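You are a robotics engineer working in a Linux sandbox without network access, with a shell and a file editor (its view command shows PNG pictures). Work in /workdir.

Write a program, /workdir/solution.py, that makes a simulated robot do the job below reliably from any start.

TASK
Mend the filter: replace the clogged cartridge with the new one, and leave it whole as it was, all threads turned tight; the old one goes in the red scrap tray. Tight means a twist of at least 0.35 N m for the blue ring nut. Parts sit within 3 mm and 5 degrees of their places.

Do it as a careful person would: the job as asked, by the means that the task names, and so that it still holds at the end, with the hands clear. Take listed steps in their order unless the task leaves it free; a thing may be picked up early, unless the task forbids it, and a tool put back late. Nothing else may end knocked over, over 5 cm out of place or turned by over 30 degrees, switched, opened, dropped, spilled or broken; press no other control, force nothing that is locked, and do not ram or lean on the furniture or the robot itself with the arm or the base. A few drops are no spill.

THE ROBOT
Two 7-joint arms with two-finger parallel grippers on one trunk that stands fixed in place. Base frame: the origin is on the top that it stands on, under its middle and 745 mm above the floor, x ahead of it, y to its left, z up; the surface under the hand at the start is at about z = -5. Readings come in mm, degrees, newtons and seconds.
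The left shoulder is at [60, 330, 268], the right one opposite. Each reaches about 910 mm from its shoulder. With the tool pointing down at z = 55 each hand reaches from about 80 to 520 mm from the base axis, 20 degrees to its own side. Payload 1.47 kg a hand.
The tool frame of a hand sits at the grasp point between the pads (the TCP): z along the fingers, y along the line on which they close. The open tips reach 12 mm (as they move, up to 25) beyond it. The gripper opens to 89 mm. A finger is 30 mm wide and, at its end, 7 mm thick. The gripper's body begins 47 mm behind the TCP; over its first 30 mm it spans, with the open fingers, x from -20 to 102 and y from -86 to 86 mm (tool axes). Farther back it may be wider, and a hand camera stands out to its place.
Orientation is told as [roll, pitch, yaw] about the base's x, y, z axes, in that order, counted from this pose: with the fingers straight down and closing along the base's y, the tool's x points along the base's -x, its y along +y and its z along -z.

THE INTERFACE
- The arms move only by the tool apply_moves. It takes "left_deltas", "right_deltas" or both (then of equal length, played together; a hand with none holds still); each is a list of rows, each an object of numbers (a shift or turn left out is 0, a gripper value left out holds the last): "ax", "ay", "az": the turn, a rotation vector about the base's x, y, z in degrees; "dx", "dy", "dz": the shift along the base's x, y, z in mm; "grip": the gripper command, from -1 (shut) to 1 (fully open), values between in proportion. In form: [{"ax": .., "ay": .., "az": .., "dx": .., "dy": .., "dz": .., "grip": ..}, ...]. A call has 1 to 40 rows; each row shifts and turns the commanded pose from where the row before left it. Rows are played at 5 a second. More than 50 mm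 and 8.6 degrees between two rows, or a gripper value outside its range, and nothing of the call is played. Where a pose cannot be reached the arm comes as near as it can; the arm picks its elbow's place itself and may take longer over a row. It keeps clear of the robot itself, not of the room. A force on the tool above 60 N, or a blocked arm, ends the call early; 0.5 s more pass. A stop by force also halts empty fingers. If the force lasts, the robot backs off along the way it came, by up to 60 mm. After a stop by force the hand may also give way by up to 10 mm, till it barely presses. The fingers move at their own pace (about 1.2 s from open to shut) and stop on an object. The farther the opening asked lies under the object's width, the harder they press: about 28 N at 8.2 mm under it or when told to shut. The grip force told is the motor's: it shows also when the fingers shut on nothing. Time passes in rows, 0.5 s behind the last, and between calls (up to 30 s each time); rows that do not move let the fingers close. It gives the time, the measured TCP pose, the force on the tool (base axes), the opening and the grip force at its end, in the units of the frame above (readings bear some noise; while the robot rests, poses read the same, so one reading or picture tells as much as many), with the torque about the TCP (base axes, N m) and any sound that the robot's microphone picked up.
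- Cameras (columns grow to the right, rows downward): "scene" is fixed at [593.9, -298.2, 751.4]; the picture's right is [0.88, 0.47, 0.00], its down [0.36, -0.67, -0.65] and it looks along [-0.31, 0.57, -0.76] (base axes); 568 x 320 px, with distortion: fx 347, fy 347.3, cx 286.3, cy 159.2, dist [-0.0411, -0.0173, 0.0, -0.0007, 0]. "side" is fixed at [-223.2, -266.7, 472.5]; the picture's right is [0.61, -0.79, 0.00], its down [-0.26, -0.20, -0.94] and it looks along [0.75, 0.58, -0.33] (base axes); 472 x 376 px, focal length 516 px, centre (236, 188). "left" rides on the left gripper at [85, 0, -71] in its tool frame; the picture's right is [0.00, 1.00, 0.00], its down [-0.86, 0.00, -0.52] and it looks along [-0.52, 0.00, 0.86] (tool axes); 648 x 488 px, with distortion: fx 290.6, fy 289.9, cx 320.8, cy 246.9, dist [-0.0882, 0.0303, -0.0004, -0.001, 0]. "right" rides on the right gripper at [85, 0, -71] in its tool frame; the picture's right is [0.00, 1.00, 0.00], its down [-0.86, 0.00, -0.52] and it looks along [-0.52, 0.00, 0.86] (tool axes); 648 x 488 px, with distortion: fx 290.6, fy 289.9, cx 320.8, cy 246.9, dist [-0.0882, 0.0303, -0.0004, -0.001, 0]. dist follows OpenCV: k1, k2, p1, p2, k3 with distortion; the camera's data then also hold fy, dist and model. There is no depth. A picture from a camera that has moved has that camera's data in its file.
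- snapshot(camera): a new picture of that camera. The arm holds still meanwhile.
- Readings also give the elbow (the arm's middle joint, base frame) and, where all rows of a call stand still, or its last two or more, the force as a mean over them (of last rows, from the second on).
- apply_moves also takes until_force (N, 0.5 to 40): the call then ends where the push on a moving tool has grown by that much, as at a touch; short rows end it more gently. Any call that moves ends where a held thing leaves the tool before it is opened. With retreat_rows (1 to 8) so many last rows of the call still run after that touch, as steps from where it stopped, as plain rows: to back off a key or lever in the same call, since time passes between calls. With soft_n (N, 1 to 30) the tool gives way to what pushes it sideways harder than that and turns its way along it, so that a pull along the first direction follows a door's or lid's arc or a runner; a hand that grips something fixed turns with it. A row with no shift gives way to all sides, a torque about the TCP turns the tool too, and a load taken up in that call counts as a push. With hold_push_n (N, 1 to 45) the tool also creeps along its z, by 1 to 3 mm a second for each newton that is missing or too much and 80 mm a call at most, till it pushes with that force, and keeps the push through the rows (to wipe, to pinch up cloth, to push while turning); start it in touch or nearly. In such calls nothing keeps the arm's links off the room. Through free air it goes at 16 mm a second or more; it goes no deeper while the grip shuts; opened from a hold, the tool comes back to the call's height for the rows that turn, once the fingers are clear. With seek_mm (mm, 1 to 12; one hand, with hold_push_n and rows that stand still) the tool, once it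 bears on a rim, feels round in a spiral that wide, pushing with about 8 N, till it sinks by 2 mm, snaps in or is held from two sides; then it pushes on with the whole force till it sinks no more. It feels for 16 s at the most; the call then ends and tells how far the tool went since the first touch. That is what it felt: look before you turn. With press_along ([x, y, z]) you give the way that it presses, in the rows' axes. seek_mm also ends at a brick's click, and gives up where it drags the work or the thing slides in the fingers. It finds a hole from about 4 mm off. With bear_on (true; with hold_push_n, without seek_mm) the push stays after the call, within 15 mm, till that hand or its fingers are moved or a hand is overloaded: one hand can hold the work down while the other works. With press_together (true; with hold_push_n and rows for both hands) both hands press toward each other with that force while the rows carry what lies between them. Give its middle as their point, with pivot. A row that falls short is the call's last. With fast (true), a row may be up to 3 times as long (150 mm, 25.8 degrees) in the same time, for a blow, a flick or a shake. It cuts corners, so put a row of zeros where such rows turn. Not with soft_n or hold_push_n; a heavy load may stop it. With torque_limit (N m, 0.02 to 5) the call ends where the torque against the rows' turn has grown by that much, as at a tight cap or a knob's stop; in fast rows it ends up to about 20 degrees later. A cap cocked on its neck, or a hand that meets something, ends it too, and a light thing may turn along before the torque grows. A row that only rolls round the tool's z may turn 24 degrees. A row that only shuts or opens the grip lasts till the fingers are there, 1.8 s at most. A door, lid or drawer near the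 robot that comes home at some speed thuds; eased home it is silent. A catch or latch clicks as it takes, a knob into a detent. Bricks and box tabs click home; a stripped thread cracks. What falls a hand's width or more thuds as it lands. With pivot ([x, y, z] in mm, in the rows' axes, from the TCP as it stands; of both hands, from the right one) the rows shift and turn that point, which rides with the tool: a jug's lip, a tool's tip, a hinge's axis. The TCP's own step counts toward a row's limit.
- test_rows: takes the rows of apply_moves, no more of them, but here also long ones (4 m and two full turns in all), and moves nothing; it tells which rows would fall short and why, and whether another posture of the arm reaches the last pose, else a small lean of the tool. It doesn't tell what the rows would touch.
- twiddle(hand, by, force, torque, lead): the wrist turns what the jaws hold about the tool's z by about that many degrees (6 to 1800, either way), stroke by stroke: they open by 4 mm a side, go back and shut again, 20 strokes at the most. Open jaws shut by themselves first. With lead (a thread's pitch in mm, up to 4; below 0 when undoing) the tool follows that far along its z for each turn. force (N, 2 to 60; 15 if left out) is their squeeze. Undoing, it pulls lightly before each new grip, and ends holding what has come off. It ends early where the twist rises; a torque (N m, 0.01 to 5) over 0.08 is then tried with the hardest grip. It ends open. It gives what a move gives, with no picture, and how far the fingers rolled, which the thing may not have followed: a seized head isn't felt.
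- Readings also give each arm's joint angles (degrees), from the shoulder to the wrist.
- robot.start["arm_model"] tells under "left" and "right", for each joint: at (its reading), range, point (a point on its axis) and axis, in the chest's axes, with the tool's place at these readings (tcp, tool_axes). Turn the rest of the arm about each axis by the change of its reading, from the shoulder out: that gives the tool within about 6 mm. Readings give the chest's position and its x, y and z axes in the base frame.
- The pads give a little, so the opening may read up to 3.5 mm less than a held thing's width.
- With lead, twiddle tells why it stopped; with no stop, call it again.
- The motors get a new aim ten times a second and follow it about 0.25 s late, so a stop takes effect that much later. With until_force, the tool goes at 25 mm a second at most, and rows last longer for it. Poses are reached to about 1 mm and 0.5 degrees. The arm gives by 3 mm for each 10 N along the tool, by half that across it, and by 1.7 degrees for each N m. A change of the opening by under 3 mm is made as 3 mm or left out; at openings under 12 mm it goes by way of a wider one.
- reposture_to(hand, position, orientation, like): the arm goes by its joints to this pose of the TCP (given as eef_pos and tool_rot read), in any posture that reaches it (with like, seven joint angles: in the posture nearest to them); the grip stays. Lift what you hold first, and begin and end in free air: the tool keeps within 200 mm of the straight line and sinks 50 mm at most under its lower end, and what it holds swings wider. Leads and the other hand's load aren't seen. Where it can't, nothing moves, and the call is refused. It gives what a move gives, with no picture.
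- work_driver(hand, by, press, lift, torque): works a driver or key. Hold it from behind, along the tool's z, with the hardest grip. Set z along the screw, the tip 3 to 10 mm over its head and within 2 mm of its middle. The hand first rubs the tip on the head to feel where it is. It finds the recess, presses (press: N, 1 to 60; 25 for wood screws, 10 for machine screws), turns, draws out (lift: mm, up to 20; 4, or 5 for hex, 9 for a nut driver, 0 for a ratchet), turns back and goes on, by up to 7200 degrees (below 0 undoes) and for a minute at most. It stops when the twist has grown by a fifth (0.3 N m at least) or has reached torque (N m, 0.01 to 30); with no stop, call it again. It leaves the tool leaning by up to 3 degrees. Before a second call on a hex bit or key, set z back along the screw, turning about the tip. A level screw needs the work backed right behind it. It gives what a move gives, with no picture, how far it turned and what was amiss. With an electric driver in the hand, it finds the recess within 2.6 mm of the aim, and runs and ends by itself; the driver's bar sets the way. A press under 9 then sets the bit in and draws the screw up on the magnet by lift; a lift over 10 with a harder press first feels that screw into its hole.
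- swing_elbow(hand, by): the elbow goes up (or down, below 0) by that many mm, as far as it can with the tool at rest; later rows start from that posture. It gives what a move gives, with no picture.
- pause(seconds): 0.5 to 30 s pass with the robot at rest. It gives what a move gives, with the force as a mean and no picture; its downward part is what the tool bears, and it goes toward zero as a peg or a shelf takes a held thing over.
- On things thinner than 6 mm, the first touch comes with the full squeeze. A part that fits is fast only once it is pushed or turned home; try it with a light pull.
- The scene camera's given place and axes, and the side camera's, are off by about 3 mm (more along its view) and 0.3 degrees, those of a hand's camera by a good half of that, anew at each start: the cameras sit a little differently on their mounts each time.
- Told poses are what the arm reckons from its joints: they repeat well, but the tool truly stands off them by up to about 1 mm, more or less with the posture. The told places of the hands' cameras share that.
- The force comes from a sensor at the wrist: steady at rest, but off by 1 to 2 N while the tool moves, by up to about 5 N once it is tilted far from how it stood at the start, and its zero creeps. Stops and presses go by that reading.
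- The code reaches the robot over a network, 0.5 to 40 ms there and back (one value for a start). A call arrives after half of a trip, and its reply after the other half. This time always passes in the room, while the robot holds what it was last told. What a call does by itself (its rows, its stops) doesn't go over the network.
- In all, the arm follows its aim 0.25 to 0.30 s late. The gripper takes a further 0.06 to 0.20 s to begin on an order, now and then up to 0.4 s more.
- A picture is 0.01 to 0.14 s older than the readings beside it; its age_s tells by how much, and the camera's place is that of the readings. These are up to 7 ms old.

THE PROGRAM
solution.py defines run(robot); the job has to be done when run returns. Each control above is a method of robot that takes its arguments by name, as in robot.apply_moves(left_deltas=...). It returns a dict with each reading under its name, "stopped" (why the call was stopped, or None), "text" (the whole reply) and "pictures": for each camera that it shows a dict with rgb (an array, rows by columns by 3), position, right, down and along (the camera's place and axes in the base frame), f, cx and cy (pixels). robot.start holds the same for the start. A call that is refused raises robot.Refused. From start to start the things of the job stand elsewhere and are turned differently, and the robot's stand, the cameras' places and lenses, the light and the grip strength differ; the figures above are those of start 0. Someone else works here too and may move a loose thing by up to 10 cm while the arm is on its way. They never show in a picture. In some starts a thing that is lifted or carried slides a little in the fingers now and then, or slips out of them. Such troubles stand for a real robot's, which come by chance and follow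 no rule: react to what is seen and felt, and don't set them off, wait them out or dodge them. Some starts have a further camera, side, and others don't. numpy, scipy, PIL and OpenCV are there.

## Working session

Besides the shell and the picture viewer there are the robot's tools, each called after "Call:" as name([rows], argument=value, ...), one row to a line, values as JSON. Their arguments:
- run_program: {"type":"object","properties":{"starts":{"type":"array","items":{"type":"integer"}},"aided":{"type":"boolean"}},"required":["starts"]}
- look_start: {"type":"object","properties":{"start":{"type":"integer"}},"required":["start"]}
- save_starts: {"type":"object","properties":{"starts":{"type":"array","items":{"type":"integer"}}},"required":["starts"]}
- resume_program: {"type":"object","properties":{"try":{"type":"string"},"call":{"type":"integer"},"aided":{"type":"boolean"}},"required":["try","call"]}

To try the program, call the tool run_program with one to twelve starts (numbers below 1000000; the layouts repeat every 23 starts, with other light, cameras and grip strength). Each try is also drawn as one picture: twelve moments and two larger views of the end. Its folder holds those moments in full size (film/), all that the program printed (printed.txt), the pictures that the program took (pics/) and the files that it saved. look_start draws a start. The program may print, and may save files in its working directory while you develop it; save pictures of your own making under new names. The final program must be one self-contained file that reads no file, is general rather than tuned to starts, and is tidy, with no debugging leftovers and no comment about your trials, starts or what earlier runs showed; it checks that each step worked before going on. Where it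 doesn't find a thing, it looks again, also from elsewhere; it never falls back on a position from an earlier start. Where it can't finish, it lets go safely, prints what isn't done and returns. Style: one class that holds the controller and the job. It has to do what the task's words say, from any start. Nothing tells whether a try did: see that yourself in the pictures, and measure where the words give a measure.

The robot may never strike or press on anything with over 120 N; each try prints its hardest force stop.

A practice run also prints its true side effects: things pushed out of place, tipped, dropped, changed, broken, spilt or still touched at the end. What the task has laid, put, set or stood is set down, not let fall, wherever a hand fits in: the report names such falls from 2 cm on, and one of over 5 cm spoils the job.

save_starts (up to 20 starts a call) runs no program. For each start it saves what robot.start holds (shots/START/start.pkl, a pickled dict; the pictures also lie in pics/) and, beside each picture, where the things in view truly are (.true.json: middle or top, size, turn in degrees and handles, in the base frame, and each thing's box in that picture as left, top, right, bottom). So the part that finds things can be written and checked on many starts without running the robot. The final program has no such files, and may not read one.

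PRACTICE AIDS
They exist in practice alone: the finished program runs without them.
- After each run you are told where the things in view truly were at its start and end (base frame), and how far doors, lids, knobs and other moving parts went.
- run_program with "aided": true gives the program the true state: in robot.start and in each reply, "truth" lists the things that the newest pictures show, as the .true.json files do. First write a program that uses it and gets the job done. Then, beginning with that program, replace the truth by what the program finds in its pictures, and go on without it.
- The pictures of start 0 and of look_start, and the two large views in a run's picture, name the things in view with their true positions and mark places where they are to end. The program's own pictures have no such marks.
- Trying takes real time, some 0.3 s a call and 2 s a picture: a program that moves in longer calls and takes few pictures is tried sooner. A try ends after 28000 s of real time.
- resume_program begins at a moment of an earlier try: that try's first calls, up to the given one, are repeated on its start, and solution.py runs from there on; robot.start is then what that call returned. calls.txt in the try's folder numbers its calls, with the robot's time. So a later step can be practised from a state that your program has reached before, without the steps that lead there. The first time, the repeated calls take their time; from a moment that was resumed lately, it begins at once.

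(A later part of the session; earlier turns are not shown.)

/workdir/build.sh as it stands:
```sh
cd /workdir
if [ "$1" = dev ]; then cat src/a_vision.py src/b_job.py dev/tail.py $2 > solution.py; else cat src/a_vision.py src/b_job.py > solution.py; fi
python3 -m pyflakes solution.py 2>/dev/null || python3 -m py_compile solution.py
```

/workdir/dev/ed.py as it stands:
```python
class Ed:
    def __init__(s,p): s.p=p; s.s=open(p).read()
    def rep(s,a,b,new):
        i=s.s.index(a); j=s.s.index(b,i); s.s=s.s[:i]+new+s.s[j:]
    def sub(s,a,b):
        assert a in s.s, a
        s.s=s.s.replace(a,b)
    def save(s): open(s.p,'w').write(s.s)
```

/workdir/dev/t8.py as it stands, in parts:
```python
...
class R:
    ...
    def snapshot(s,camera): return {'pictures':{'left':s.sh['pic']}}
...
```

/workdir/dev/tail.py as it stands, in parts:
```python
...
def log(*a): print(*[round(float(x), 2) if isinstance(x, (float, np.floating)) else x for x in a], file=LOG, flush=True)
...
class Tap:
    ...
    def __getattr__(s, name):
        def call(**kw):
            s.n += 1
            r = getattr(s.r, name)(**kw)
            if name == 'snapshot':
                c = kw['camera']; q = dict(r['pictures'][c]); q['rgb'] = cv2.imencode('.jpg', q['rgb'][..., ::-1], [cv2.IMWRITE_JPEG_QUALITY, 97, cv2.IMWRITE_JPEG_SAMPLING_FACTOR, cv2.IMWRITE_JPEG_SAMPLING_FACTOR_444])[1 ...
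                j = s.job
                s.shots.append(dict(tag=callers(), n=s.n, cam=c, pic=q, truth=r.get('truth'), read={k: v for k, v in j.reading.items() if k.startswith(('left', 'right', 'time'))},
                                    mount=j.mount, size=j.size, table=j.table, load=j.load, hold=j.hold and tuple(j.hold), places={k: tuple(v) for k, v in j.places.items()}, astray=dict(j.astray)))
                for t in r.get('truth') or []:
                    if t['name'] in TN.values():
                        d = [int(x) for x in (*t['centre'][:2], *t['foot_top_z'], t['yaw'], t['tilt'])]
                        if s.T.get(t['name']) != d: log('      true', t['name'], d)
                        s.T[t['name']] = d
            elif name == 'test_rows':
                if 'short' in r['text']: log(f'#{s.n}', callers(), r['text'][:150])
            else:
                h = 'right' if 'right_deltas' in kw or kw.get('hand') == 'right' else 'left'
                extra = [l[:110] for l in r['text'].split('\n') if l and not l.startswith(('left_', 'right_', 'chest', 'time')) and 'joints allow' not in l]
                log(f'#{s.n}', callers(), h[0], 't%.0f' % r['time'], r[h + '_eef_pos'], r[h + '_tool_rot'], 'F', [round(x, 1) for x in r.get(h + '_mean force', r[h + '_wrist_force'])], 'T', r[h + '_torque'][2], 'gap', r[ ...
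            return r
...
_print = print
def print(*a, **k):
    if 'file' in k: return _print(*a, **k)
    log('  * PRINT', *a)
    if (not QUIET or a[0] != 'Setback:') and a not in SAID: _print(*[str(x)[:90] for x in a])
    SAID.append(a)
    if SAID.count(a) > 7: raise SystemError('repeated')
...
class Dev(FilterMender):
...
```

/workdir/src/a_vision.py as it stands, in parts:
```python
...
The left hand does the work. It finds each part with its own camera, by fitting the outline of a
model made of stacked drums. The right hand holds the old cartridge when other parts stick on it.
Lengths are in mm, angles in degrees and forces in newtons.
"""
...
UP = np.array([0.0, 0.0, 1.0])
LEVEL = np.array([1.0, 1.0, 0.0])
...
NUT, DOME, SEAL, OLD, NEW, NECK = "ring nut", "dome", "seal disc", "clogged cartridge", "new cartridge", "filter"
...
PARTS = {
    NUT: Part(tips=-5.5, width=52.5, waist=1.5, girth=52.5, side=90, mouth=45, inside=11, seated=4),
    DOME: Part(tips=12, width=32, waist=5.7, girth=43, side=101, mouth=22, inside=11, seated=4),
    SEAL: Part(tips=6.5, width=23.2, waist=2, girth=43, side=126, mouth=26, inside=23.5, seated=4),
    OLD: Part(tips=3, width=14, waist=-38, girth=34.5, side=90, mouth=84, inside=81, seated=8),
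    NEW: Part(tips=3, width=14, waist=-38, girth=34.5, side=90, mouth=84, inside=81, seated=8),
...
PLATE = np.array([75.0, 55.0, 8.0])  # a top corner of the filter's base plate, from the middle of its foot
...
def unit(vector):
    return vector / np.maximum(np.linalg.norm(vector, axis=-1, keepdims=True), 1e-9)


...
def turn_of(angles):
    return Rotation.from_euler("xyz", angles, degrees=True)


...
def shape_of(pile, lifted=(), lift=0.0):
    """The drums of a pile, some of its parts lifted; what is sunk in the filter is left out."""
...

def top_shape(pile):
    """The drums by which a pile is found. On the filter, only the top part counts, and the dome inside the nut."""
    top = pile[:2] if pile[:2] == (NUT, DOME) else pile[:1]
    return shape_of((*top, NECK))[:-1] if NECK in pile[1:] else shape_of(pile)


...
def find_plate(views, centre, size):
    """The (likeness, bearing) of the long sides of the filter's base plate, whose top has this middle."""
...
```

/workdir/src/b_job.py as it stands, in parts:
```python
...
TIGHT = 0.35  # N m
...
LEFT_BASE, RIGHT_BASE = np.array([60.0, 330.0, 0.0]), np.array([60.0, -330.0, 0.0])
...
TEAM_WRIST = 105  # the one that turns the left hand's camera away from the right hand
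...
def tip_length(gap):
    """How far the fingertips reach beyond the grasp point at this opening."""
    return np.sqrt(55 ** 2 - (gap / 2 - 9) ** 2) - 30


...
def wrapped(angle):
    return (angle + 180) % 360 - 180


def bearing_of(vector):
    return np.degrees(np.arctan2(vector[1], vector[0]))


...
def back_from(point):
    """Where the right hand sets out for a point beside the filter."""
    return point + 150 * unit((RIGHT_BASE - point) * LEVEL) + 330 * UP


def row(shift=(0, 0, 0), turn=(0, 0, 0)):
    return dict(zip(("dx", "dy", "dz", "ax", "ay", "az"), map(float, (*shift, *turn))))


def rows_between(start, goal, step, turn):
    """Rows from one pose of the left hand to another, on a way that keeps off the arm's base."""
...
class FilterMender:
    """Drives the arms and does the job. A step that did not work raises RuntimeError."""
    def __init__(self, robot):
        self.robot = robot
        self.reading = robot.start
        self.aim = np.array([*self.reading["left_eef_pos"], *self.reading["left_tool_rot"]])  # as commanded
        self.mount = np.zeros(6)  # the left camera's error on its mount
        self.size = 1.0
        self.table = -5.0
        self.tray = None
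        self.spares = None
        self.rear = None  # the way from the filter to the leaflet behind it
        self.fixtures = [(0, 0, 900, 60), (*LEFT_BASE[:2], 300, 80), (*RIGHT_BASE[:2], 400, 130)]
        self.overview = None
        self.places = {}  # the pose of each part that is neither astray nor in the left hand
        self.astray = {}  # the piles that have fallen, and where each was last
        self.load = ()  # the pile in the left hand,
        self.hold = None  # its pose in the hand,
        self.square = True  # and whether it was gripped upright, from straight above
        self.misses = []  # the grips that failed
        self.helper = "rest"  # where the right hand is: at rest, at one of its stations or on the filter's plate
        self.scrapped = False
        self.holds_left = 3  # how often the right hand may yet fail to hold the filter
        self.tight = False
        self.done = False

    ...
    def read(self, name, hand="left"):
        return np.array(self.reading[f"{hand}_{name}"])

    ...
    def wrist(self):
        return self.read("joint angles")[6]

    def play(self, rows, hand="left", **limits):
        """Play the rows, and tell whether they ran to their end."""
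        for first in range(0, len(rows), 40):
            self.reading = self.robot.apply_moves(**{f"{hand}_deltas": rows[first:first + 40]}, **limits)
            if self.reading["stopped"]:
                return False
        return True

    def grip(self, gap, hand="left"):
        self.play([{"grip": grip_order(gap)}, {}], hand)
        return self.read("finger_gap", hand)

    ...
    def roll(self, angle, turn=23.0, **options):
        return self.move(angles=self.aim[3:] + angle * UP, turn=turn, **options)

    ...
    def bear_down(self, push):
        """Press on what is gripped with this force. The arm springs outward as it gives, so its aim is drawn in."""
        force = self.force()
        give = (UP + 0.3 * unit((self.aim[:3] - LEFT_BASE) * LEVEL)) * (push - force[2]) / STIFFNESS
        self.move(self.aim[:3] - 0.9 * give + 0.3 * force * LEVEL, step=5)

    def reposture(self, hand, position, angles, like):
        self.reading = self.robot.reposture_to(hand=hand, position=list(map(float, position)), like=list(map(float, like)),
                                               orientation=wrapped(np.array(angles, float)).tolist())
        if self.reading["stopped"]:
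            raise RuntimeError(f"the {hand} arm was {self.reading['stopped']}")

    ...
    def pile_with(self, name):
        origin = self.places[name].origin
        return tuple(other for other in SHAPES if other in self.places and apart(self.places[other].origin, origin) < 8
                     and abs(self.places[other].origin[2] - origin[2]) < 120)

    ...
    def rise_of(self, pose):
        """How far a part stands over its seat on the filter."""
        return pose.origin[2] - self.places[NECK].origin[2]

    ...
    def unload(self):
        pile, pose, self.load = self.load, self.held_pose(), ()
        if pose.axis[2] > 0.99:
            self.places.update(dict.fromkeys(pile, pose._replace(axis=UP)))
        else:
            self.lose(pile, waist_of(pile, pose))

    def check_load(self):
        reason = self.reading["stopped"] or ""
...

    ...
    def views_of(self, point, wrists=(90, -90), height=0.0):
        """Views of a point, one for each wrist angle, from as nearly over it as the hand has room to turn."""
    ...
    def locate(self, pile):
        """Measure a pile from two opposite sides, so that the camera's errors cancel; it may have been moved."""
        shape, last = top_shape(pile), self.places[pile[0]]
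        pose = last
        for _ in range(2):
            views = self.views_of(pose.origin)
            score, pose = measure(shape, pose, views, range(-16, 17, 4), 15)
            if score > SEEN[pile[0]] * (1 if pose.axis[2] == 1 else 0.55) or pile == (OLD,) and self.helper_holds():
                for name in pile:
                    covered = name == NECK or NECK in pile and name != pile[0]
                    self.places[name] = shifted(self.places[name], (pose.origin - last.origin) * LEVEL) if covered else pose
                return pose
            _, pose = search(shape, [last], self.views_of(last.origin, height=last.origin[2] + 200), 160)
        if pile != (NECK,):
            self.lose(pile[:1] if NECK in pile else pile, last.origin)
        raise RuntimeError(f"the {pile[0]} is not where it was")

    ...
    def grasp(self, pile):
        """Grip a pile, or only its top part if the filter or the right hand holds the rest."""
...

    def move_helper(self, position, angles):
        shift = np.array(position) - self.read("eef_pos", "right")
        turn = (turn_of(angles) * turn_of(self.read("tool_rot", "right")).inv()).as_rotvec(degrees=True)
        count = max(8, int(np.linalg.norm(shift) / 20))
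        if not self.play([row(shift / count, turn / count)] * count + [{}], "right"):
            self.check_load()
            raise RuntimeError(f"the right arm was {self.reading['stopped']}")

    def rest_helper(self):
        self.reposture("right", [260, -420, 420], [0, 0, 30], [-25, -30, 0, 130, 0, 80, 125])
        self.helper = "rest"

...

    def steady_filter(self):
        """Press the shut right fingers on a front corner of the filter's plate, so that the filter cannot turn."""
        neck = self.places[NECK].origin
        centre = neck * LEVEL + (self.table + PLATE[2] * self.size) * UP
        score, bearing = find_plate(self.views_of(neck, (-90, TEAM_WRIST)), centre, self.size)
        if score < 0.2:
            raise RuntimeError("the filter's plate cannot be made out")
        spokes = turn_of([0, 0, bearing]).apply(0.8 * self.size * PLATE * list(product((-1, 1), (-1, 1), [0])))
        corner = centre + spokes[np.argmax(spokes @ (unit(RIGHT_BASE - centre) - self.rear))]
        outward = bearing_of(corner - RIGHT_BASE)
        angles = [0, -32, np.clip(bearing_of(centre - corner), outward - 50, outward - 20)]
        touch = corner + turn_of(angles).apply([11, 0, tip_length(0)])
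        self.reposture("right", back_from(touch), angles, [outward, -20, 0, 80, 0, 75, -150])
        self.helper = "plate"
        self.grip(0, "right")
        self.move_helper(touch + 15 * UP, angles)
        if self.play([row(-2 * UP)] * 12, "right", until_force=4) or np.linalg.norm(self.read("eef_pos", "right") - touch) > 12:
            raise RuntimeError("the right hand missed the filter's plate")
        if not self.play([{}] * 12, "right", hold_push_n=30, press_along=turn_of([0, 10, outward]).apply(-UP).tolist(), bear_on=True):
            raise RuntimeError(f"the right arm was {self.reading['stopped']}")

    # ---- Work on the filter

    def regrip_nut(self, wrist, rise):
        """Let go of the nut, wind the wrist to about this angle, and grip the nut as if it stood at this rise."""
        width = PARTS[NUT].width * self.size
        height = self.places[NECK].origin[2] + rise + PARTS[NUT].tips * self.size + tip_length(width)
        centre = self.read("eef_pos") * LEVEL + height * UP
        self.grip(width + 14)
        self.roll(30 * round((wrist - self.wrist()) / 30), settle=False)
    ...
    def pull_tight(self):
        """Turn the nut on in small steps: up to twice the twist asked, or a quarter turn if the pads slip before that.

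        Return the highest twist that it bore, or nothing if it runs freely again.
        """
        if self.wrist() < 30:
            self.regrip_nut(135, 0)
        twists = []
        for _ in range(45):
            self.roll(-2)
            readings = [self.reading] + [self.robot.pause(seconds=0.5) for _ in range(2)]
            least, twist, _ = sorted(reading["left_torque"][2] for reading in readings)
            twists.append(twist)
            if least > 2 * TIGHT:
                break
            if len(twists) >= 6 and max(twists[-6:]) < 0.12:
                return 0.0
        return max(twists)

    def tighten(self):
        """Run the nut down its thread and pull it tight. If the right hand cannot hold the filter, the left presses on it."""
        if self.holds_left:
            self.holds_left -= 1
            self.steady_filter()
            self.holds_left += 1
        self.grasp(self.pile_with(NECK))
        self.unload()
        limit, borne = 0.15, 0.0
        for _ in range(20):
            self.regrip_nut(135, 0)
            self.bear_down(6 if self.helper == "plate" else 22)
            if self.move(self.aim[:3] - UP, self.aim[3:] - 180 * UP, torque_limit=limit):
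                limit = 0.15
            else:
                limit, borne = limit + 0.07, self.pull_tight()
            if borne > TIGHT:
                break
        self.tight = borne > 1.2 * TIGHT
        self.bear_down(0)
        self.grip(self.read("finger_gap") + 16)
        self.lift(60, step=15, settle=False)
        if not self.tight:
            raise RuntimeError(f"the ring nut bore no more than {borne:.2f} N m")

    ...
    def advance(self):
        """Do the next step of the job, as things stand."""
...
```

Call:
run_program(starts=[34,37,41,28,31,38,45,39], aided=true)

```text
start 34: the program ran to its end; ended at 792 s after 459 calls; force stops 0; side effects: none; picture: runs/038_start34/film.png
truly, at the start (base frame, mm): new cartridge middle [291.0, -105.0, 51.0], turned -137.0 degrees; white filter dome middle [397.0, 62.0, 125.0], turned -122.0 degrees; blue ring nut middle [397.0, 62.0, 108.0], turned -122.0 degrees; clogged cartridge middle [397.0, 62.0, 79.0], turned -122.0 degrees; filter scrap top [441.0, 282.0, -2.0], turned -106.0 degrees; limescale filter leaflet middle [568.0, -32.0, 127.0], turned -121.0 degrees; spares tray middle [291.0, -105.0, 2.0], turned -137.0 degrees; yellow t-shirt middle [380.0, -329.0, 30.0], its own corners (two of the hem, then the upper outer ends) [[314.0, -282.0, -4.0], [388.0, -307.0, -4.0], [342.0, -421.0, -4.0], [368.0, -235.0, -3.0]], the middle of its top edge [430.0, -423.0, -4.0], 17% lying open; limescale filter middle [397.0, 62.0, 51.0], turned -122.0 degrees; red scrap tray middle [441.0, 282.0, 9.0], turned -106.0 degrees
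truly, at the end (base frame, mm): new cartridge middle [398.0, 61.0, 79.0], turned -118.0 degrees; white filter dome middle [398.0, 61.0, 125.0], turned -125.0 degrees; blue ring nut middle [398.0, 61.0, 108.0], turned 77.0 degrees; clogged cartridge middle [442.0, 281.0, 51.0], turned -85.0 degrees; filter scrap top [441.0, 282.0, -2.0], turned -106.0 degrees; red scrap tray middle [441.0, 282.0, 9.0], turned -106.0 degrees; limescale filter middle [398.0, 61.0, 51.0], turned -125.0 degrees; limescale filter leaflet middle [568.0, -32.0, 127.0], turned -121.0 degrees; yellow t-shirt middle [380.0, -329.0, 30.0], its own corners (two of the hem, then the upper outer ends) [[314.0, -282.0, -4.0], [388.0, -307.0, -4.0], [342.0, -421.0, -4.0], [368.0, -235.0, -3.0]], the middle of its top edge [430.0, -423.0, -4.0], 17% lying open; teal beach shorts middle [776.0, 320.0, 28.0], its own corners (two of the hem, then the upper outer ends) [[743.0, 353.0, -4.0], [682.0, 239.0, -4.0], [771.0, 184.0, 0.0], [871.0, 296.0, -3.0]], the middle of its top edge [753.0, 245.0, -4.0], 18% lying open
The filter is mended.

start 37: the program ran to its end; ended at 771 s after 425 calls; force stops 0; side effects: none; picture: runs/038_start37/film.png
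truly, at the start (base frame, mm): new cartridge middle [280.0, 47.0, 46.0], turned -121.0 degrees; white filter dome middle [434.0, 124.0, 119.0], turned -148.0 degrees; blue ring nut middle [434.0, 124.0, 102.0], turned -148.0 degrees; clogged cartridge middle [434.0, 124.0, 74.0], turned -148.0 degrees; filter scrap top [537.0, 282.0, -4.0], turned -136.0 degrees; limescale filter leaflet middle [548.0, -27.0, 124.0], turned -149.0 degrees; limescale filter middle [434.0, 124.0, 46.0], turned -148.0 degrees; red scrap tray middle [537.0, 282.0, 7.0], turned -136.0 degrees; spares tray middle [280.0, 47.0, -1.0], turned -121.0 degrees
truly, at the end (base frame, mm): new cartridge middle [434.0, 119.0, 74.0], turned -105.0 degrees; white filter dome middle [433.0, 119.0, 119.0], turned -155.0 degrees; blue ring nut middle [433.0, 119.0, 102.0], turned -30.0 degrees; clogged cartridge middle [539.0, 282.0, 46.0], turned -126.0 degrees; filter scrap top [537.0, 282.0, -4.0], turned -136.0 degrees; red scrap tray middle [537.0, 282.0, 7.0], turned -136.0 degrees; limescale filter middle [433.0, 119.0, 46.0], turned -155.0 degrees; limescale filter leaflet middle [548.0, -27.0, 124.0], turned -149.0 degrees; yellow t-shirt middle [249.0, -221.0, 27.0], its own corners (two of the hem, then the upper outer ends) [[210.0, -150.0, -7.0], [265.0, -205.0, -7.0], [174.0, -287.0, -7.0], [278.0, -131.0, -6.0]], the middle of its top edge [253.0, -327.0, -7.0], 17% lying open; teal beach shorts middle [888.0, 191.0, 25.0], its own corners (two of the hem, then the upper outer ends) [[873.0, 235.0, -7.0], [768.0, 159.0, -7.0], [824.0, 71.0, -3.0], [963.0, 128.0, -6.0]], the middle of its top edge [835.0, 134.0, -7.0], 18% lying open
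The filter is mended.

start 41: the program ran to its end; ended at 766 s after 450 calls; force stops 0; side effects: none; picture: runs/038_start41/film.png
truly, at the start (base frame, mm): new cartridge middle [267.0, 19.0, 56.0], turned -151.0 degrees; white filter dome middle [428.0, 122.0, 133.0], turned -146.0 degrees; blue ring nut middle [428.0, 122.0, 115.0], turned -146.0 degrees; clogged cartridge middle [428.0, 122.0, 85.0], turned -146.0 degrees; filter scrap top [561.0, 283.0, 2.0], turned -126.0 degrees; limescale filter leaflet middle [570.0, 2.0, 131.0], turned -146.0 degrees; spares tray middle [267.0, 19.0, 6.0], turned -151.0 degrees; limescale filter middle [428.0, 122.0, 56.0], turned -146.0 degrees; yellow t-shirt middle [256.0, -230.0, 34.0], its own corners (two of the hem, then the upper outer ends) [[214.0, -161.0, 0.0], [272.0, -213.0, 0.0], [184.0, -299.0, -1.0], [282.0, -139.0, 1.0]], the middle of its top edge [263.0, -335.0, 0.0], 17% lying open
truly, at the end (base frame, mm): new cartridge middle [428.0, 118.0, 85.0], turned -129.0 degrees; white filter dome middle [427.0, 118.0, 133.0], turned -151.0 degrees; blue ring nut middle [427.0, 117.0, 115.0], turned -146.0 degrees; clogged cartridge middle [557.0, 284.0, 56.0], turned -122.0 degrees; filter scrap top [561.0, 283.0, 2.0], turned -126.0 degrees; red scrap tray middle [561.0, 283.0, 13.0], turned -126.0 degrees; limescale filter middle [427.0, 117.0, 56.0], turned -151.0 degrees; limescale filter leaflet middle [570.0, 2.0, 131.0], turned -146.0 degrees; teal beach shorts middle [879.0, 206.0, 32.0], its own corners (two of the hem, then the upper outer ends) [[862.0, 249.0, 0.0], [760.0, 169.0, 0.0], [820.0, 83.0, 4.0], [957.0, 145.0, 0.0]], the middle of its top edge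 [828.0, 147.0, 0.0], 18% lying open; yellow t-shirt middle [256.0, -230.0, 34.0], its own corners (two of the hem, then the upper outer ends) [[214.0, -161.0, 0.0], [272.0, -213.0, 0.0], [184.0, -299.0, -1.0], [282.0, -139.0, 1.0]], the middle of its top edge [263.0, -335.0, 0.0], 17% lying open
The filter is mended.

start 28: the program ran to its end; ended at 732 s after 427 calls; force stops 0; side effects: none; picture: runs/038_start28/film.png
truly, at the start (base frame, mm): new cartridge middle [436.0, -186.0, 50.0], turned -98.0 degrees; white filter dome middle [428.0, 11.0, 127.0], turned -93.0 degrees; blue ring nut middle [428.0, 11.0, 109.0], turned -93.0 degrees; clogged cartridge middle [428.0, 11.0, 79.0], turned -93.0 degrees; filter scrap top [367.0, 201.0, -4.0], turned -79.0 degrees; spares tray middle [436.0, -186.0, 0.0], turned -98.0 degrees; red scrap tray middle [367.0, 201.0, 6.0], turned -79.0 degrees; yellow t-shirt middle [603.0, -339.0, 28.0], its own corners (two of the hem, then the upper outer ends) [[523.0, -330.0, -6.0], [600.0, -316.0, -6.0], [615.0, -438.0, -7.0], [547.0, -263.0, -5.0]], the middle of its top edge [692.0, -396.0, -6.0], 17% lying open; limescale filter leaflet middle [625.0, -13.0, 125.0], turned -94.0 degrees; limescale filter middle [428.0, 11.0, 50.0], turned -93.0 degrees
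truly, at the end (base frame, mm): new cartridge middle [429.0, 11.0, 79.0], turned -85.0 degrees; white filter dome middle [428.0, 11.0, 127.0], turned -91.0 degrees; blue ring nut middle [428.0, 12.0, 109.0], turned 130.0 degrees; clogged cartridge middle [368.0, 202.0, 50.0], turned -79.0 degrees; filter scrap top [367.0, 201.0, -4.0], turned -79.0 degrees; red scrap tray middle [367.0, 201.0, 6.0], turned -79.0 degrees; limescale filter middle [428.0, 12.0, 50.0], turned -93.0 degrees; limescale filter leaflet middle [625.0, -13.0, 125.0], turned -94.0 degrees; teal beach shorts middle [633.0, 422.0, 26.0], its own corners (two of the hem, then the upper outer ends) [[588.0, 434.0, -6.0], [590.0, 305.0, -6.0], [695.0, 300.0, -2.0], [728.0, 447.0, -6.0]], the middle of its top edge [650.0, 345.0, -6.0], 18% lying open
The filter is mended.

start 31: the program ran to its end; ended at 734 s after 421 calls; force stops 0; side effects: none; picture: runs/038_start31/film.png
truly, at the start (base frame, mm): new cartridge middle [401.0, 31.0, 56.0], turned -81.0 degrees; white filter dome middle [433.0, 198.0, 135.0], turned -91.0 degrees; blue ring nut middle [433.0, 198.0, 116.0], turned -91.0 degrees; clogged cartridge middle [433.0, 198.0, 86.0], turned -91.0 degrees; filter scrap top [359.0, 411.0, 2.0], turned -121.0 degrees; red scrap tray middle [359.0, 411.0, 13.0], turned -121.0 degrees; spares tray middle [401.0, 31.0, 5.0], turned -81.0 degrees; limescale filter middle [433.0, 198.0, 56.0], turned -91.0 degrees; teal beach shorts middle [626.0, 614.0, 31.0], its own corners (two of the hem, then the upper outer ends) [[581.0, 626.0, -1.0], [587.0, 496.0, -1.0], [691.0, 494.0, 3.0], [721.0, 642.0, 0.0]], the middle of its top edge [645.0, 538.0, -1.0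], 18% lying open; limescale filter leaflet middle [639.0, 184.0, 130.0], turned -91.0 degrees; yellow t-shirt middle [618.0, -146.0, 33.0], its own corners (two of the hem, then the upper outer ends) [[538.0, -140.0, -1.0], [614.0, -124.0, -1.0], [632.0, -245.0, -1.0], [559.0, -72.0, 0.0]], the middle of its top edge [709.0, -201.0, -1.0], 17% lying open
truly, at the end (base frame, mm): new cartridge middle [434.0, 200.0, 86.0], turned -57.0 degrees; white filter dome middle [433.0, 199.0, 135.0], turned -93.0 degrees; blue ring nut middle [433.0, 199.0, 116.0], turned 114.0 degrees; clogged cartridge middle [357.0, 412.0, 56.0], turned -59.0 degrees; filter scrap top [359.0, 411.0, 2.0], turned -121.0 degrees; red scrap tray middle [359.0, 411.0, 13.0], turned -121.0 degrees; limescale filter middle [433.0, 199.0, 56.0], turned -92.0 degrees; limescale filter leaflet middle [639.0, 184.0, 130.0], turned -91.0 degrees; teal beach shorts middle [626.0, 614.0, 31.0], its own corners (two of the hem, then the upper outer ends) [[581.0, 626.0, -1.0], [587.0, 496.0, -1.0], [691.0, 494.0, 3.0], [721.0, 642.0, 0.0]], the middle of its top edge [645.0, 538.0, -1.0], 18% lying open
The filter is mended.

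start 38: the program ran to its end; ended at 1004 s after 603 calls; force stops 0; side effects: none; picture: runs/038_start38/film.png
truly, at the start (base frame, mm): new cartridge middle [120.0, 114.0, 55.0], turned -152.0 degrees; white filter dome middle [281.0, 226.0, 133.0], turned -138.0 degrees; blue ring nut middle [281.0, 226.0, 115.0], turned -138.0 degrees; clogged cartridge middle [281.0, 226.0, 85.0], turned -138.0 degrees; filter scrap top [397.0, 411.0, 1.0], turned -143.0 degrees; red scrap tray middle [397.0, 411.0, 12.0], turned -143.0 degrees; limescale filter leaflet middle [386.0, 77.0, 130.0], turned -139.0 degrees; limescale filter middle [281.0, 226.0, 55.0], turned -138.0 degrees; yellow t-shirt middle [155.0, -144.0, 33.0], its own corners (two of the hem, then the upper outer ends) [[105.0, -81.0, -1.0], [169.0, -125.0, -1.0], [93.0, -222.0, -1.0], [170.0, -50.0, 0.0]], the middle of its top edge [177.0, -248.0, -1.0], 17% lying open; spares tray middle [120.0, 114.0, 5.0], turned -152.0 degrees
truly, at the end (base frame, mm): new cartridge middle [284.0, 227.0, 85.0], turned -86.0 degrees; white filter dome middle [284.0, 227.0, 133.0], turned 177.0 degrees; blue ring nut middle [284.0, 228.0, 115.0], turned -13.0 degrees; clogged cartridge middle [395.0, 411.0, 55.0], turned -101.0 degrees; filter scrap top [397.0, 411.0, 1.0], turned -143.0 degrees; red scrap tray middle [397.0, 411.0, 12.0], turned -143.0 degrees; limescale filter middle [284.0, 228.0, 55.0], turned 176.0 degrees; limescale filter leaflet middle [389.0, 72.0, 130.0], turned -139.0 degrees; teal beach shorts middle [718.0, 368.0, 31.0], its own corners (two of the hem, then the upper outer ends) [[696.0, 409.0, -1.0], [605.0, 316.0, -1.0], [675.0, 238.0, 3.0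], [803.0, 318.0, 0.0]], the middle of its top edge [675.0, 302.0, -1.0], 18% lying open
Setback: the fingers missed the seal disc
Setback: the right hand missed the filter's plate
Setback: the right hand missed the filter's plate
Setback: the right hand missed the filter's plate
The filter is mended.

start 45: the program ran to its end; ended at 4911 s after 3975 calls; force stops 0; side effects: lime filter was pushed out of place; picture: runs/038_start45/film.png
truly, at the start (base frame, mm): new cartridge middle [147.0, 147.0, 56.0], turned -129.0 degrees; white filter dome middle [286.0, 242.0, 138.0], turned -137.0 degrees; blue ring nut middle [286.0, 242.0, 119.0], turned -137.0 degrees; clogged cartridge middle [286.0, 242.0, 87.0], turned -137.0 degrees; filter scrap top [379.0, 401.0, -1.0], turned -135.0 degrees; limescale filter leaflet middle [423.0, 117.0, 128.0], turned -133.0 degrees; red scrap tray middle [379.0, 401.0, 9.0], turned -135.0 degrees; limescale filter middle [286.0, 242.0, 56.0], turned -137.0 degrees; yellow t-shirt middle [168.0, -131.0, 30.0], its own corners (two of the hem, then the upper outer ends) [[117.0, -69.0, -3.0], [182.0, -112.0, -4.0], [108.0, -210.0, -4.0], [181.0, -37.0, -2.0]], the middle of its top edge [192.0, -234.0, -3.0], 17% lying open
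truly, at the end (base frame, mm): new cartridge middle [167.0, 251.0, 87.0], turned 77.0 degrees; white filter dome middle [167.0, 252.0, 138.0], turned 40.0 degrees; blue ring nut middle [166.0, 252.0, 119.0], turned -173.0 degrees; clogged cartridge middle [381.0, 405.0, 56.0], turned -103.0 degrees; filter scrap top [379.0, 401.0, -1.0], turned -135.0 degrees; red scrap tray middle [379.0, 401.0, 9.0], turned -135.0 degrees; limescale filter leaflet middle [442.0, 93.0, 128.0], turned -134.0 degrees; limescale filter middle [166.0, 252.0, 56.0], turned 29.0 degrees; teal beach shorts middle [719.0, 394.0, 29.0], its own corners (two of the hem, then the upper outer ends) [[696.0, 434.0, -3.0], [607.0, 340.0, -4.0], [678.0, 264.0, 1.0], [804.0, 346.0, -3.0]], the middle of its top edge [677.0, 328.0, -3.0], 18% lying open
Setback: the right hand missed the filter's plate
Setback: the right hand missed the filter's plate
Setback: the right hand missed the filter's plate
Setback: the ring nut bore no more than 0.00 N m
Setback: the fingers missed the ring nut
Setback: the ring nut bore no more than 0.00 N m
Setback: the ring nut bore no more than 0.00 N m
Setback: the ring nut bore no more than 0.00 N m
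Setback: the fingers missed the ring nut
Setback: the fingers missed the ring nut
Setback: the fingers missed the ring nut
The filter is mended.

start 39: the program ran to its end; ended at 704 s after 386 calls; force stops 0; side effects: none; picture: runs/038_start39/film.png
truly, at the start (base frame, mm): new cartridge middle [256.0, 8.0, 55.0], turned -98.0 degrees; white filter dome middle [304.0, 182.0, 138.0], turned -101.0 degrees; blue ring nut middle [304.0, 182.0, 119.0], turned -101.0 degrees; clogged cartridge middle [304.0, 182.0, 87.0], turned -101.0 degrees; filter scrap top [280.0, 387.0, -3.0], turned -99.0 degrees; limescale filter leaflet middle [493.0, 171.0, 125.0], turned -103.0 degrees; yellow t-shirt middle [432.0, -188.0, 28.0], its own corners (two of the hem, then the upper outer ends) [[354.0, -169.0, -6.0], [432.0, -164.0, -6.0], [431.0, -287.0, -6.0], [386.0, -105.0, -4.0]], the middle of its top edge [513.0, -256.0, -6.0], 17% lying open; teal beach shorts middle [562.0, 562.0, 26.0], its own corners (two of the hem, then the upper outer ends) [[519.0, 581.0, -6.0], [504.0, 452.0, -6.0], [607.0, 433.0, -2.0], [659.0, 574.0, -5.0]], the middle of its top edge [568.0, 484.0, -6.0], 18% lying open; limescale filter middle [304.0, 182.0, 55.0], turned -101.0 degrees; spares tray middle [256.0, 8.0, 1.0], turned -98.0 degrees; red scrap tray middle [280.0, 387.0, 7.0], turned -99.0 degrees
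truly, at the end (base frame, mm): new cartridge middle [307.0, 183.0, 87.0], turned -76.0 degrees; white filter dome middle [308.0, 183.0, 138.0], turned -108.0 degrees; blue ring nut middle [308.0, 183.0, 119.0], turned 77.0 degrees; clogged cartridge middle [278.0, 389.0, 55.0], turned -55.0 degrees; filter scrap top [280.0, 387.0, -3.0], turned -99.0 degrees; red scrap tray middle [280.0, 387.0, 7.0], turned -99.0 degrees; limescale filter middle [308.0, 183.0, 55.0], turned -103.0 degrees; limescale filter leaflet middle [493.0, 171.0, 125.0], turned -103.0 degrees; teal beach shorts middle [562.0, 562.0, 26.0], its own corners (two of the hem, then the upper outer ends) [[519.0, 581.0, -6.0], [504.0, 452.0, -6.0], [607.0, 433.0, -2.0], [659.0, 574.0, -5.0]], the middle of its top edge [568.0, 484.0, -6.0], 18% lying open
The filter is mended.
```

```bash
cd /workdir; for k in 38 45; do grep -h 'steady_filter.* r t\|dismiss_helper.* r t' runs/038_start$k/log.txt | sed 's/assemble.tighten.tighten.//' | grep -A7 -m1 steady | cut -c1-330; echo; done; grep -h 'true limescale filter leaf' runs/038_start38/log.txt | uniq | head -5;  grep -B4 'true limescale filter leaflet .38[7-9]' runs/038_start38/log.txt | cut -c1-120 | head -7
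```

```text
#345 steady_filter/reposture r t612 [166.8, 73.2, 362.0] [0.0, -32.0, 24.7] F [0.3, 0.0, -0.5] T 0.02 gap 88.4 j357 17 -22 -113
#346 steady_filter/grip r t614 [166.6, 73.2, 361.6] [0.0, -32.0, 24.8] F [0.2, -0.0, -0.5] T 0.01 gap 0.0 j357 17 -22 -113
#347 steady_filter/move_helper r t618 [203.0, 206.2, 72.1] [0.0, -31.9, 24.7] F [0.4, 0.0, -0.1] T 0.03 gap 0.0 j357 19 -66 -71 right hand out of reach, approached as far as the arm can: row 16 (row 16: the arm would meet the other arm; s
#348 steady_filter r t621 [202.7, 205.3, 48.4] [0.0, -31.9, 24.7] F [0.5, -0.2, -0.2] T 0.05 gap 0.0 j357 17 -70 -67
#350 dismiss_helper r t624 [203.0, 206.5, 78.3] [0.0, -31.9, 24.7] F [0.4, 0.1, -0.8] T 0.01 gap 0.0 j357 19 -65 -72
#351 dismiss_helper/move_helper r t628 [165.4, 59.3, 407.8] [0.0, -31.9, 24.7] F [0.5, 0.5, -0.6] T -0.01 gap 0.0 j357 19 -19 -118
#352 dismiss_helper/rest_helper/reposture r t633 [259.6, -420.4, 420.0] [0.1, -0.1, 29.9] F [0.2, 0.2, -0.3] T 0.0 gap 0.0 j357 2 2 123
#353 dismiss_helper/grip r t636 [259.6, -420.4, 419.8] [0.2, -0.1, 29.9] F [0.1, 0.3, -0.3] T 0.01 gap 88.7 j357 2 2 123

#315 steady_filter/reposture r t557 [169.5, 92.0, 360.8] [0.2, -32.1, 25.2] F [-0.3, 0.2, 0.0] T -0.01 gap 88.3 j357 18 -23 -113
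#316 steady_filter/grip r t559 [170.0, 91.5, 360.5] [0.3, -32.1, 25.0] F [-0.4, 0.2, 0.1] T -0.03 gap 0.0 j357 18 -23 -113
#317 steady_filter/move_helper r t562 [195.6, 189.9, 146.6] [-0.1, -31.9, 25.1] F [-0.5, 0.1, -0.2] T -0.02 gap 0.0 j357 22 -53 -82 right hand out of reach, approached as far as the arm can: row 12 (row 12: the arm would meet the other arm; s
#318 steady_filter r t565 [195.0, 189.9, 122.6] [-0.2, -31.9, 25.1] F [-0.6, 0.4, -0.1] T -0.04 gap 0.0 j357 21 -57 -78
#320 dismiss_helper r t568 [195.9, 189.6, 147.5] [-0.1, -31.9, 25.1] F [-0.5, 0.0, 0.1] T -0.02 gap 0.0 j357 22 -53 -83 right hand out of reach, approached as far as the arm can: row 6 (row 6: the arm would meet the other arm; sho
#321 dismiss_helper/move_helper r t572 [157.5, 43.8, 476.9] [-0.1, -31.9, 25.1] F [-0.4, 0.4, -0.1] T -0.04 gap 0.0 j357 19 -18 -122
#322 dismiss_helper/rest_helper/reposture r t578 [260.2, -420.1, 419.6] [-0.2, 0.0, 30.1] F [0.0, 0.5, 0.2] T -0.01 gap 0.0 j357 1 1 124
#323 dismiss_helper/grip r t580 [260.1, -420.0, 420.4] [-0.2, 0.0, 30.1] F [-0.2, 0.6, 0.2] T -0.01 gap 88.8 j357 1 1 124

      true limescale filter leaflet [386, 77, -2, 263, -139, 0]
      true limescale filter leaflet [389, 72, -2, 263, -139, 0]
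      true new cartridge [284, 227, 31, 139, -86, 0]
      true white filter dome [284, 227, 117, 149, 177, 0]
      true blue ring nut [284, 228, 104, 125, -13, 0]
      true limescale filter [284, 228, -2, 113, 176, 0]
      true limescale filter leaflet [389, 72, -2, 263, -139, 0]
```

```bash
cd /workdir && cat > dev/tw.py <<'E'
import sys,re,glob,numpy as np
for r in sys.argv[1:]:
  for f in sorted(glob.glob(f'runs/{r}/log.txt')):
    out=[]; buf=[]
    for l in open(f):
        m=re.match(r'#(\d+) (\S*tighten\S*) l .* T (\S+)',l)
        if not m: continue
        if m[2].endswith('pull_tight/roll') or m[2].endswith('pull_tight'):
            buf.append(float(m[3]))
            if len(buf)==3: out.append('%d'%(100*np.median(buf))+('~' if np.ptp(buf)>.15 else '')); buf=[]
        elif m[2].endswith('tighten'): out.append('STOP' if 'stopped' in l else '>')
    print(f[5:16],' '.join(out[:75]))
E
python3 dev/tw.py 038_start{34,37,41,28,31,39}; grep -h -B1 '\* tighten' runs/038_start{34,37,41,28,31,39}/log.txt | cut -c1-80 | grep -v '^--' | paste - -
```

```text
038_start34 > > > > > > > STOP 18 18 22 23 -1 2 3 3 4 10 STOP 27 35 47 55~ 52~ 63~ 71~ 83~ 83~
038_start37 > > > > > STOP 30 33 33 4 3 3 3 4 3 STOP 2 70 163
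038_start41 > > > > > > STOP 20 13 24 27 28 -2 2 1 2 2 2 STOP 2 2 63 153
038_start28 > > > > > STOP 19 24 40~ 40 28 24 21 13~ 12 41~ 28~ 42~ 44 74
038_start31 > > > > > STOP 30 30 31 31 44 37 34 22 15 12 38 70 79
038_start39 > > > > > STOP 60 107
   measure 0.35 [396.48  61.9  112.56]  moved [ 0.01 -0.12 -2.14]	  * tighten 6.02
   measure 0.42 [434.3  123.17 106.17]  moved [ 0.05 -0.57 -0.18]	  * tighten 5.66
   measure 0.48 [427.42 122.74 120.06]  moved [-0.02  1.01 -1.58]	  * tighten 6.46
   measure 0.47 [427.85  10.38 114.05]  moved [ 0.25 -0.03  0.14]	  * tighten 5.22
   measure 0.44 [432.83 197.82 120.58]  moved [ 0.56  0.35 -2.08]	  * tighten 5.57
   measure 0.44 [305.41 184.27 122.59]  moved [0.29 1.15 0.64]	  * tighten 5.5
```

```bash
cd /workdir && cat > /tmp/e.py <<'E'
exec(open('dev/ed.py').read())
e=Ed('src/b_job.py')
e.rep('''    def move_helper(self''','''    def rest_helper(self):''','''    def helper_rows(self, position, angles):
        shift = np.array(position) - self.read("eef_pos", "right")
        turn = (turn_of(angles) * turn_of(self.read("tool_rot", "right")).inv()).as_rotvec(degrees=True)
        count = max(8, int(np.linalg.norm(shift) / 20))
        return [row(shift / count, turn / count)] * count + [{}]

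    def move_helper(self, position, angles):
        if not self.play(self.helper_rows(position, angles), "right"):
            self.check_load()
            raise RuntimeError(f"the right arm was {self.reading['stopped']}")

''')
e.rep('''    def steady_filter(self):''','''    # ---- Work on the filter''','''    def plate_corner(self):
        """The place on the filter's plate, near a front corner, that lies toward the right arm."""
        neck = self.places[NECK].origin
        centre = neck * LEVEL + (self.table + PLATE[2] * self.size) * UP
        score, bearing = find_plate(self.views_of(neck, (-90, TEAM_WRIST)), centre, self.size)
        if score < 0.2:
            raise RuntimeError("the filter's plate cannot be made out")
        spokes = turn_of([0, 0, bearing]).apply(0.8 * self.size * PLATE * list(product((-1, 1), (-1, 1), [0])))
        return centre + spokes[np.argmax(spokes @ (unit(RIGHT_BASE - centre) - self.rear))]

    def lean_on(self, corner):
        """The right hand's position and angles with its fingertips on a corner, leaning out of the left arm's way."""
        neck = self.places[NECK].origin
        yaws = bearing_of(corner - RIGHT_BASE) - np.arange(10, 51, 10)
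        descent = rows_between(self.aim, np.array([*neck, *self.aim[3:]]), 30, 8)
        for yaw in sorted(yaws, key=lambda yaw: abs(yaw - bearing_of(neck - corner))):
            angles = [0, -32, yaw]
            position = corner + turn_of(angles).apply([11, 0, tip_length(0)])
            rows = self.helper_rows(position + 12 * unit(LEFT_BASE - corner), angles)
            test = self.robot.test_rows(right_deltas=rows + [{}] * len(descent), left_deltas=[{}] * len(rows) + descent)
            if "fall short" not in test["text"]:
                return position, angles
        raise RuntimeError("the filter's plate is out of reach")

    def steady_filter(self):
        """Press the shut right fingers on the filter's plate, so that the filter cannot turn."""
        corner = self.plate_corner()
        outward = bearing_of(corner - RIGHT_BASE)
        self.reposture("right", back_from(corner), [0, -32, outward - 25], [outward, -20, 0, 80, 0, 75, -150])
        self.helper = "plate"
        self.grip(0, "right")
        position, angles = self.lean_on(corner)
        self.move_helper(position + 15 * UP, angles)
        if self.play([row(-2 * UP)] * 12, "right", until_force=4) or np.linalg.norm(self.read("eef_pos", "right") - position) > 12:
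            raise RuntimeError("the right hand missed the filter's plate")
        if not self.play([{}] * 12, "right", hold_push_n=30, press_along=turn_of([0, 10, outward]).apply(-UP).tolist(), bear_on=True):
            raise RuntimeError(f"the right arm was {self.reading['stopped']}")

''')
e.sub('''"""Run the nut down its thread and pull it tight. If the right hand cannot hold the filter, the left presses on it."""
        if self.holds_left:
            self.holds_left -= 1
            self.steady_filter()
            self.holds_left += 1
''','''"""Run the nut down its thread and pull it tight, while the right hand holds the filter."""
        self.steady_filter()
''')
e.sub('6 if self.helper == "plate" else 22','6')
e.sub('''        self.holds_left = 3  # how often the right hand may yet fail to hold the filter
''','')
e.sub('+ 330 * UP','+ 350 * UP')
e.sub('''            self.roll(-2)
''','''            self.roll(-1 if twists[-1] > TIGHT else -2)
''')
e.sub('''        twists = []
        for _ in range(45):''','''        twists = [0.0]
        for _ in range(50):''')
e.sub('len(twists) >= 6 and max(twists[-6:]) < 0.12','len(twists) > 6 and max(twists[-6:]) < 0.12')
e.sub('''"""Turn the nut on in small steps: up to twice the twist asked, or a quarter turn if the pads slip before that.

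        Return the highest twist that it bore, or nothing if it runs freely again.''','''"""Turn the nut on in small steps, until it bears twice the twist asked or the pads must be slipping.

        Return the highest twist that it bore, or zero if it runs freely again.''')
e.sub('''        self.tight = borne > 1.2 * TIGHT
''','''        self.tight, self.places[NUT] = borne > 1.2 * TIGHT, self.places[NECK]
''')
e.sub('''        shape, last = top_shape(pile), self.places[pile[0]]
        pose = last
''','''        pose = last = self.places[pile[0]]
        shape = top_shape(pile, min(self.rise_of(last), PARTS[NUT].inside) if pile[0] == NUT else 0)
''')
e.save()
e=Ed('src/a_vision.py')
e.sub('''def top_shape(pile):''','''def top_shape(pile, nut_rise=0.0):''')
e.sub('shape_of((*top, NECK))[:-1]','shape_of((*top, NECK), (DOME,), -nut_rise)[:-1]')
e.sub('''The right hand holds the old cartridge when other parts stick on it.
Lengths''','''The right hand holds the old cartridge when other parts stick on it,
and the filter while the nut is tightened. Lengths''')
e.save()
E
python3 /tmp/e.py
cat > dev/x5.py <<'E'

def tr(s):
    T = {t['name']: t for t in s.robot.snapshot(camera='left')['truth']}
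    n, f = T['blue ring nut'], T['limescale filter']
    return 'rel %d f %d' % (wrapped(n['yaw'] - f['yaw']), f['yaw']), f['centre'][:2], 'R', s.read('eef_pos', 'right'), s.read('tool_rot', 'right'), s.read('wrist_force', 'right')
def lean_on(s, corner):
    neck = s.places[NECK].origin; descent = rows_between(s.aim, np.array([*neck, *s.aim[3:]]), 30, 8); out = []
    for d in (50, 40, 30, 20, 10, 0):
        angles = [0, -32, bearing_of(corner - RIGHT_BASE) - d]; c = ''
        for m in (0, 12, 25, 40, 60, 80):
            rows = s.helper_rows(corner + turn_of(angles).apply([11, 0, tip_length(0)]) + m * unit(LEFT_BASE - corner), angles)
            t = s.robot.r.test_rows(right_deltas=rows + [{}] * len(descent), left_deltas=[{}] * len(rows) + descent)['text']
            c += 'R' if 'right hand would fall short' in t else 'L' if 'fall short' in t else '.'
        out.append(f'{d}:{c}')
    _print(*out); return FilterMender.lean_on(s, corner)
Dev.lean_on = lean_on
def mend(s):
    s.advance(); s.locate(s.pile_with(NECK))
    s.steady_filter(); _print(*tr(s), s.read('joint angles', 'right').round())
    s.grasp(s.pile_with(NECK)); s.unload(); s.regrip_nut(-60, 0)
    s.roll(190, turn=8); s.regrip_nut(135, 1); s.bear_down(6); s.roll(-175, turn=8); _print(s.pull_tight(), *tr(s))
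    s.grip(89); s.roll(-90 - s.wrist(), turn=8, until_force=4); _print(s.wrist(), s.reading['stopped']); s.roll(150 - s.wrist(), turn=8, until_force=4); _print(s.wrist(), s.reading['stopped'])
Dev.mend = mend
E
./build.sh dev dev/x5.py
```

```text
(no output)
```

Call:
run_program(starts=[38,45], aided=true)

```text
start 38: the program ran to its end; ended at 74 s after 79 calls; force stops 0; side effects: none; picture: runs/039_start38/film.png
truly, at the start (base frame, mm): new cartridge middle [120.0, 114.0, 55.0], turned -152.0 degrees; white filter dome middle [281.0, 226.0, 133.0], turned -138.0 degrees; blue ring nut middle [281.0, 226.0, 115.0], turned -138.0 degrees; clogged cartridge middle [281.0, 226.0, 85.0], turned -138.0 degrees; filter scrap top [397.0, 411.0, 1.0], turned -143.0 degrees; red scrap tray middle [397.0, 411.0, 12.0], turned -143.0 degrees; limescale filter leaflet middle [386.0, 77.0, 130.0], turned -139.0 degrees; limescale filter middle [281.0, 226.0, 55.0], turned -138.0 degrees; yellow t-shirt middle [155.0, -144.0, 33.0], its own corners (two of the hem, then the upper outer ends) [[105.0, -81.0, -1.0], [169.0, -125.0, -1.0], [93.0, -222.0, -1.0], [170.0, -50.0, 0.0]], the middle of its top edge [177.0, -248.0, -1.0], 17% lying open; spares tray middle [120.0, 114.0, 5.0], turned -152.0 degrees
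truly, at the end (base frame, mm): new cartridge middle [120.0, 112.0, 56.0], turned -158.0 degrees; white filter dome middle [281.0, 226.0, 133.0], turned -138.0 degrees; blue ring nut middle [281.0, 226.0, 115.0], turned -138.0 degrees; clogged cartridge middle [281.0, 226.0, 85.0], turned -138.0 degrees; filter scrap top [397.0, 411.0, 1.0], turned -143.0 degrees; limescale filter middle [281.0, 226.0, 55.0], turned -138.0 degrees; spares tray middle [121.0, 113.0, 5.0], turned -152.0 degrees; limescale filter leaflet middle [386.0, 77.0, 130.0], turned -139.0 degrees; red scrap tray middle [397.0, 411.0, 12.0], turned -143.0 degrees; yellow t-shirt middle [155.0, -144.0, 33.0], its own corners (two of the hem, then the upper outer ends) [[105.0, -81.0, -1.0], [169.0, -125.0, -1.0], [93.0, -222.0, -1.0], [170.0, -50.0, 0.0]], the middle of its top edge [177.0, -248.0, -1.0], 17% lying open
50:RRRRRR 40:...RRR 30:....RR 20:.....R 10:.....R 0:......
EXC RuntimeError("the right hand missed the filter's plate")

start 45: the program ran to its end; ended at 75 s after 80 calls; force stops 0; side effects: filter new is still touched; picture: runs/039_start45/film.png
truly, at the start (base frame, mm): new cartridge middle [147.0, 147.0, 56.0], turned -129.0 degrees; white filter dome middle [286.0, 242.0, 138.0], turned -137.0 degrees; blue ring nut middle [286.0, 242.0, 119.0], turned -137.0 degrees; clogged cartridge middle [286.0, 242.0, 87.0], turned -137.0 degrees; filter scrap top [379.0, 401.0, -1.0], turned -135.0 degrees; limescale filter leaflet middle [423.0, 117.0, 128.0], turned -133.0 degrees; red scrap tray middle [379.0, 401.0, 9.0], turned -135.0 degrees; limescale filter middle [286.0, 242.0, 56.0], turned -137.0 degrees; yellow t-shirt middle [168.0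, -131.0, 30.0], its own corners (two of the hem, then the upper outer ends) [[117.0, -69.0, -3.0], [182.0, -112.0, -4.0], [108.0, -210.0, -4.0], [181.0, -37.0, -2.0]], the middle of its top edge [192.0, -234.0, -3.0], 17% lying open
truly, at the end (base frame, mm): new cartridge middle [157.0, 153.0, 58.0], turned -136.0 degrees; white filter dome middle [286.0, 242.0, 138.0], turned -137.0 degrees; blue ring nut middle [286.0, 242.0, 119.0], turned -137.0 degrees; clogged cartridge middle [286.0, 242.0, 87.0], turned -137.0 degrees; filter scrap top [379.0, 401.0, -1.0], turned -135.0 degrees; limescale filter middle [286.0, 242.0, 56.0], turned -137.0 degrees; spares tray middle [150.0, 150.0, 3.0], turned -130.0 degrees; limescale filter leaflet middle [423.0, 117.0, 128.0], turned -133.0 degrees; red scrap tray middle [379.0, 401.0, 9.0], turned -135.0 degrees; yellow t-shirt middle [168.0, -131.0, 30.0], its own corners (two of the hem, then the upper outer ends) [[117.0, -69.0, -3.0], [182.0, -112.0, -4.0], [108.0, -210.0, -4.0], [181.0, -37.0, -2.0]], the middle of its top edge [192.0, -234.0, -3.0], 17% lying open
50:RRRRRR 40:.RRRRR 30:....RR 20:....RR 10:....RR 0:.....R
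EXC RuntimeError("the right hand missed the filter's plate")
```

```bash
cd /workdir && cat > /tmp/e.py <<'E'
exec(open('dev/ed.py').read())
e=Ed('src/b_job.py')
e.sub('position + 12 * unit(LEFT_BASE - corner)','position + 30 * unit(LEFT_BASE - corner)')
e.rep('''        self.move_helper(position + 15 * UP, angles)''','''            raise RuntimeError("the right hand missed the filter's plate")''','''        rows = self.helper_rows(position + 15 * UP, angles) + [row(-2 * UP)] * 12
        if self.play(rows, "right", until_force=6) or np.linalg.norm(self.read("eef_pos", "right") - position) > 12:
''')
e.save()
e=Ed('dev/tail.py')
e.sub('''            s.n += 1
''','''            s.n += 1
            if s.n > 1300: raise SystemError('too long')
''')
e.save()
E
python3 /tmp/e.py; ./build.sh dev
```

```text
(no output)
```

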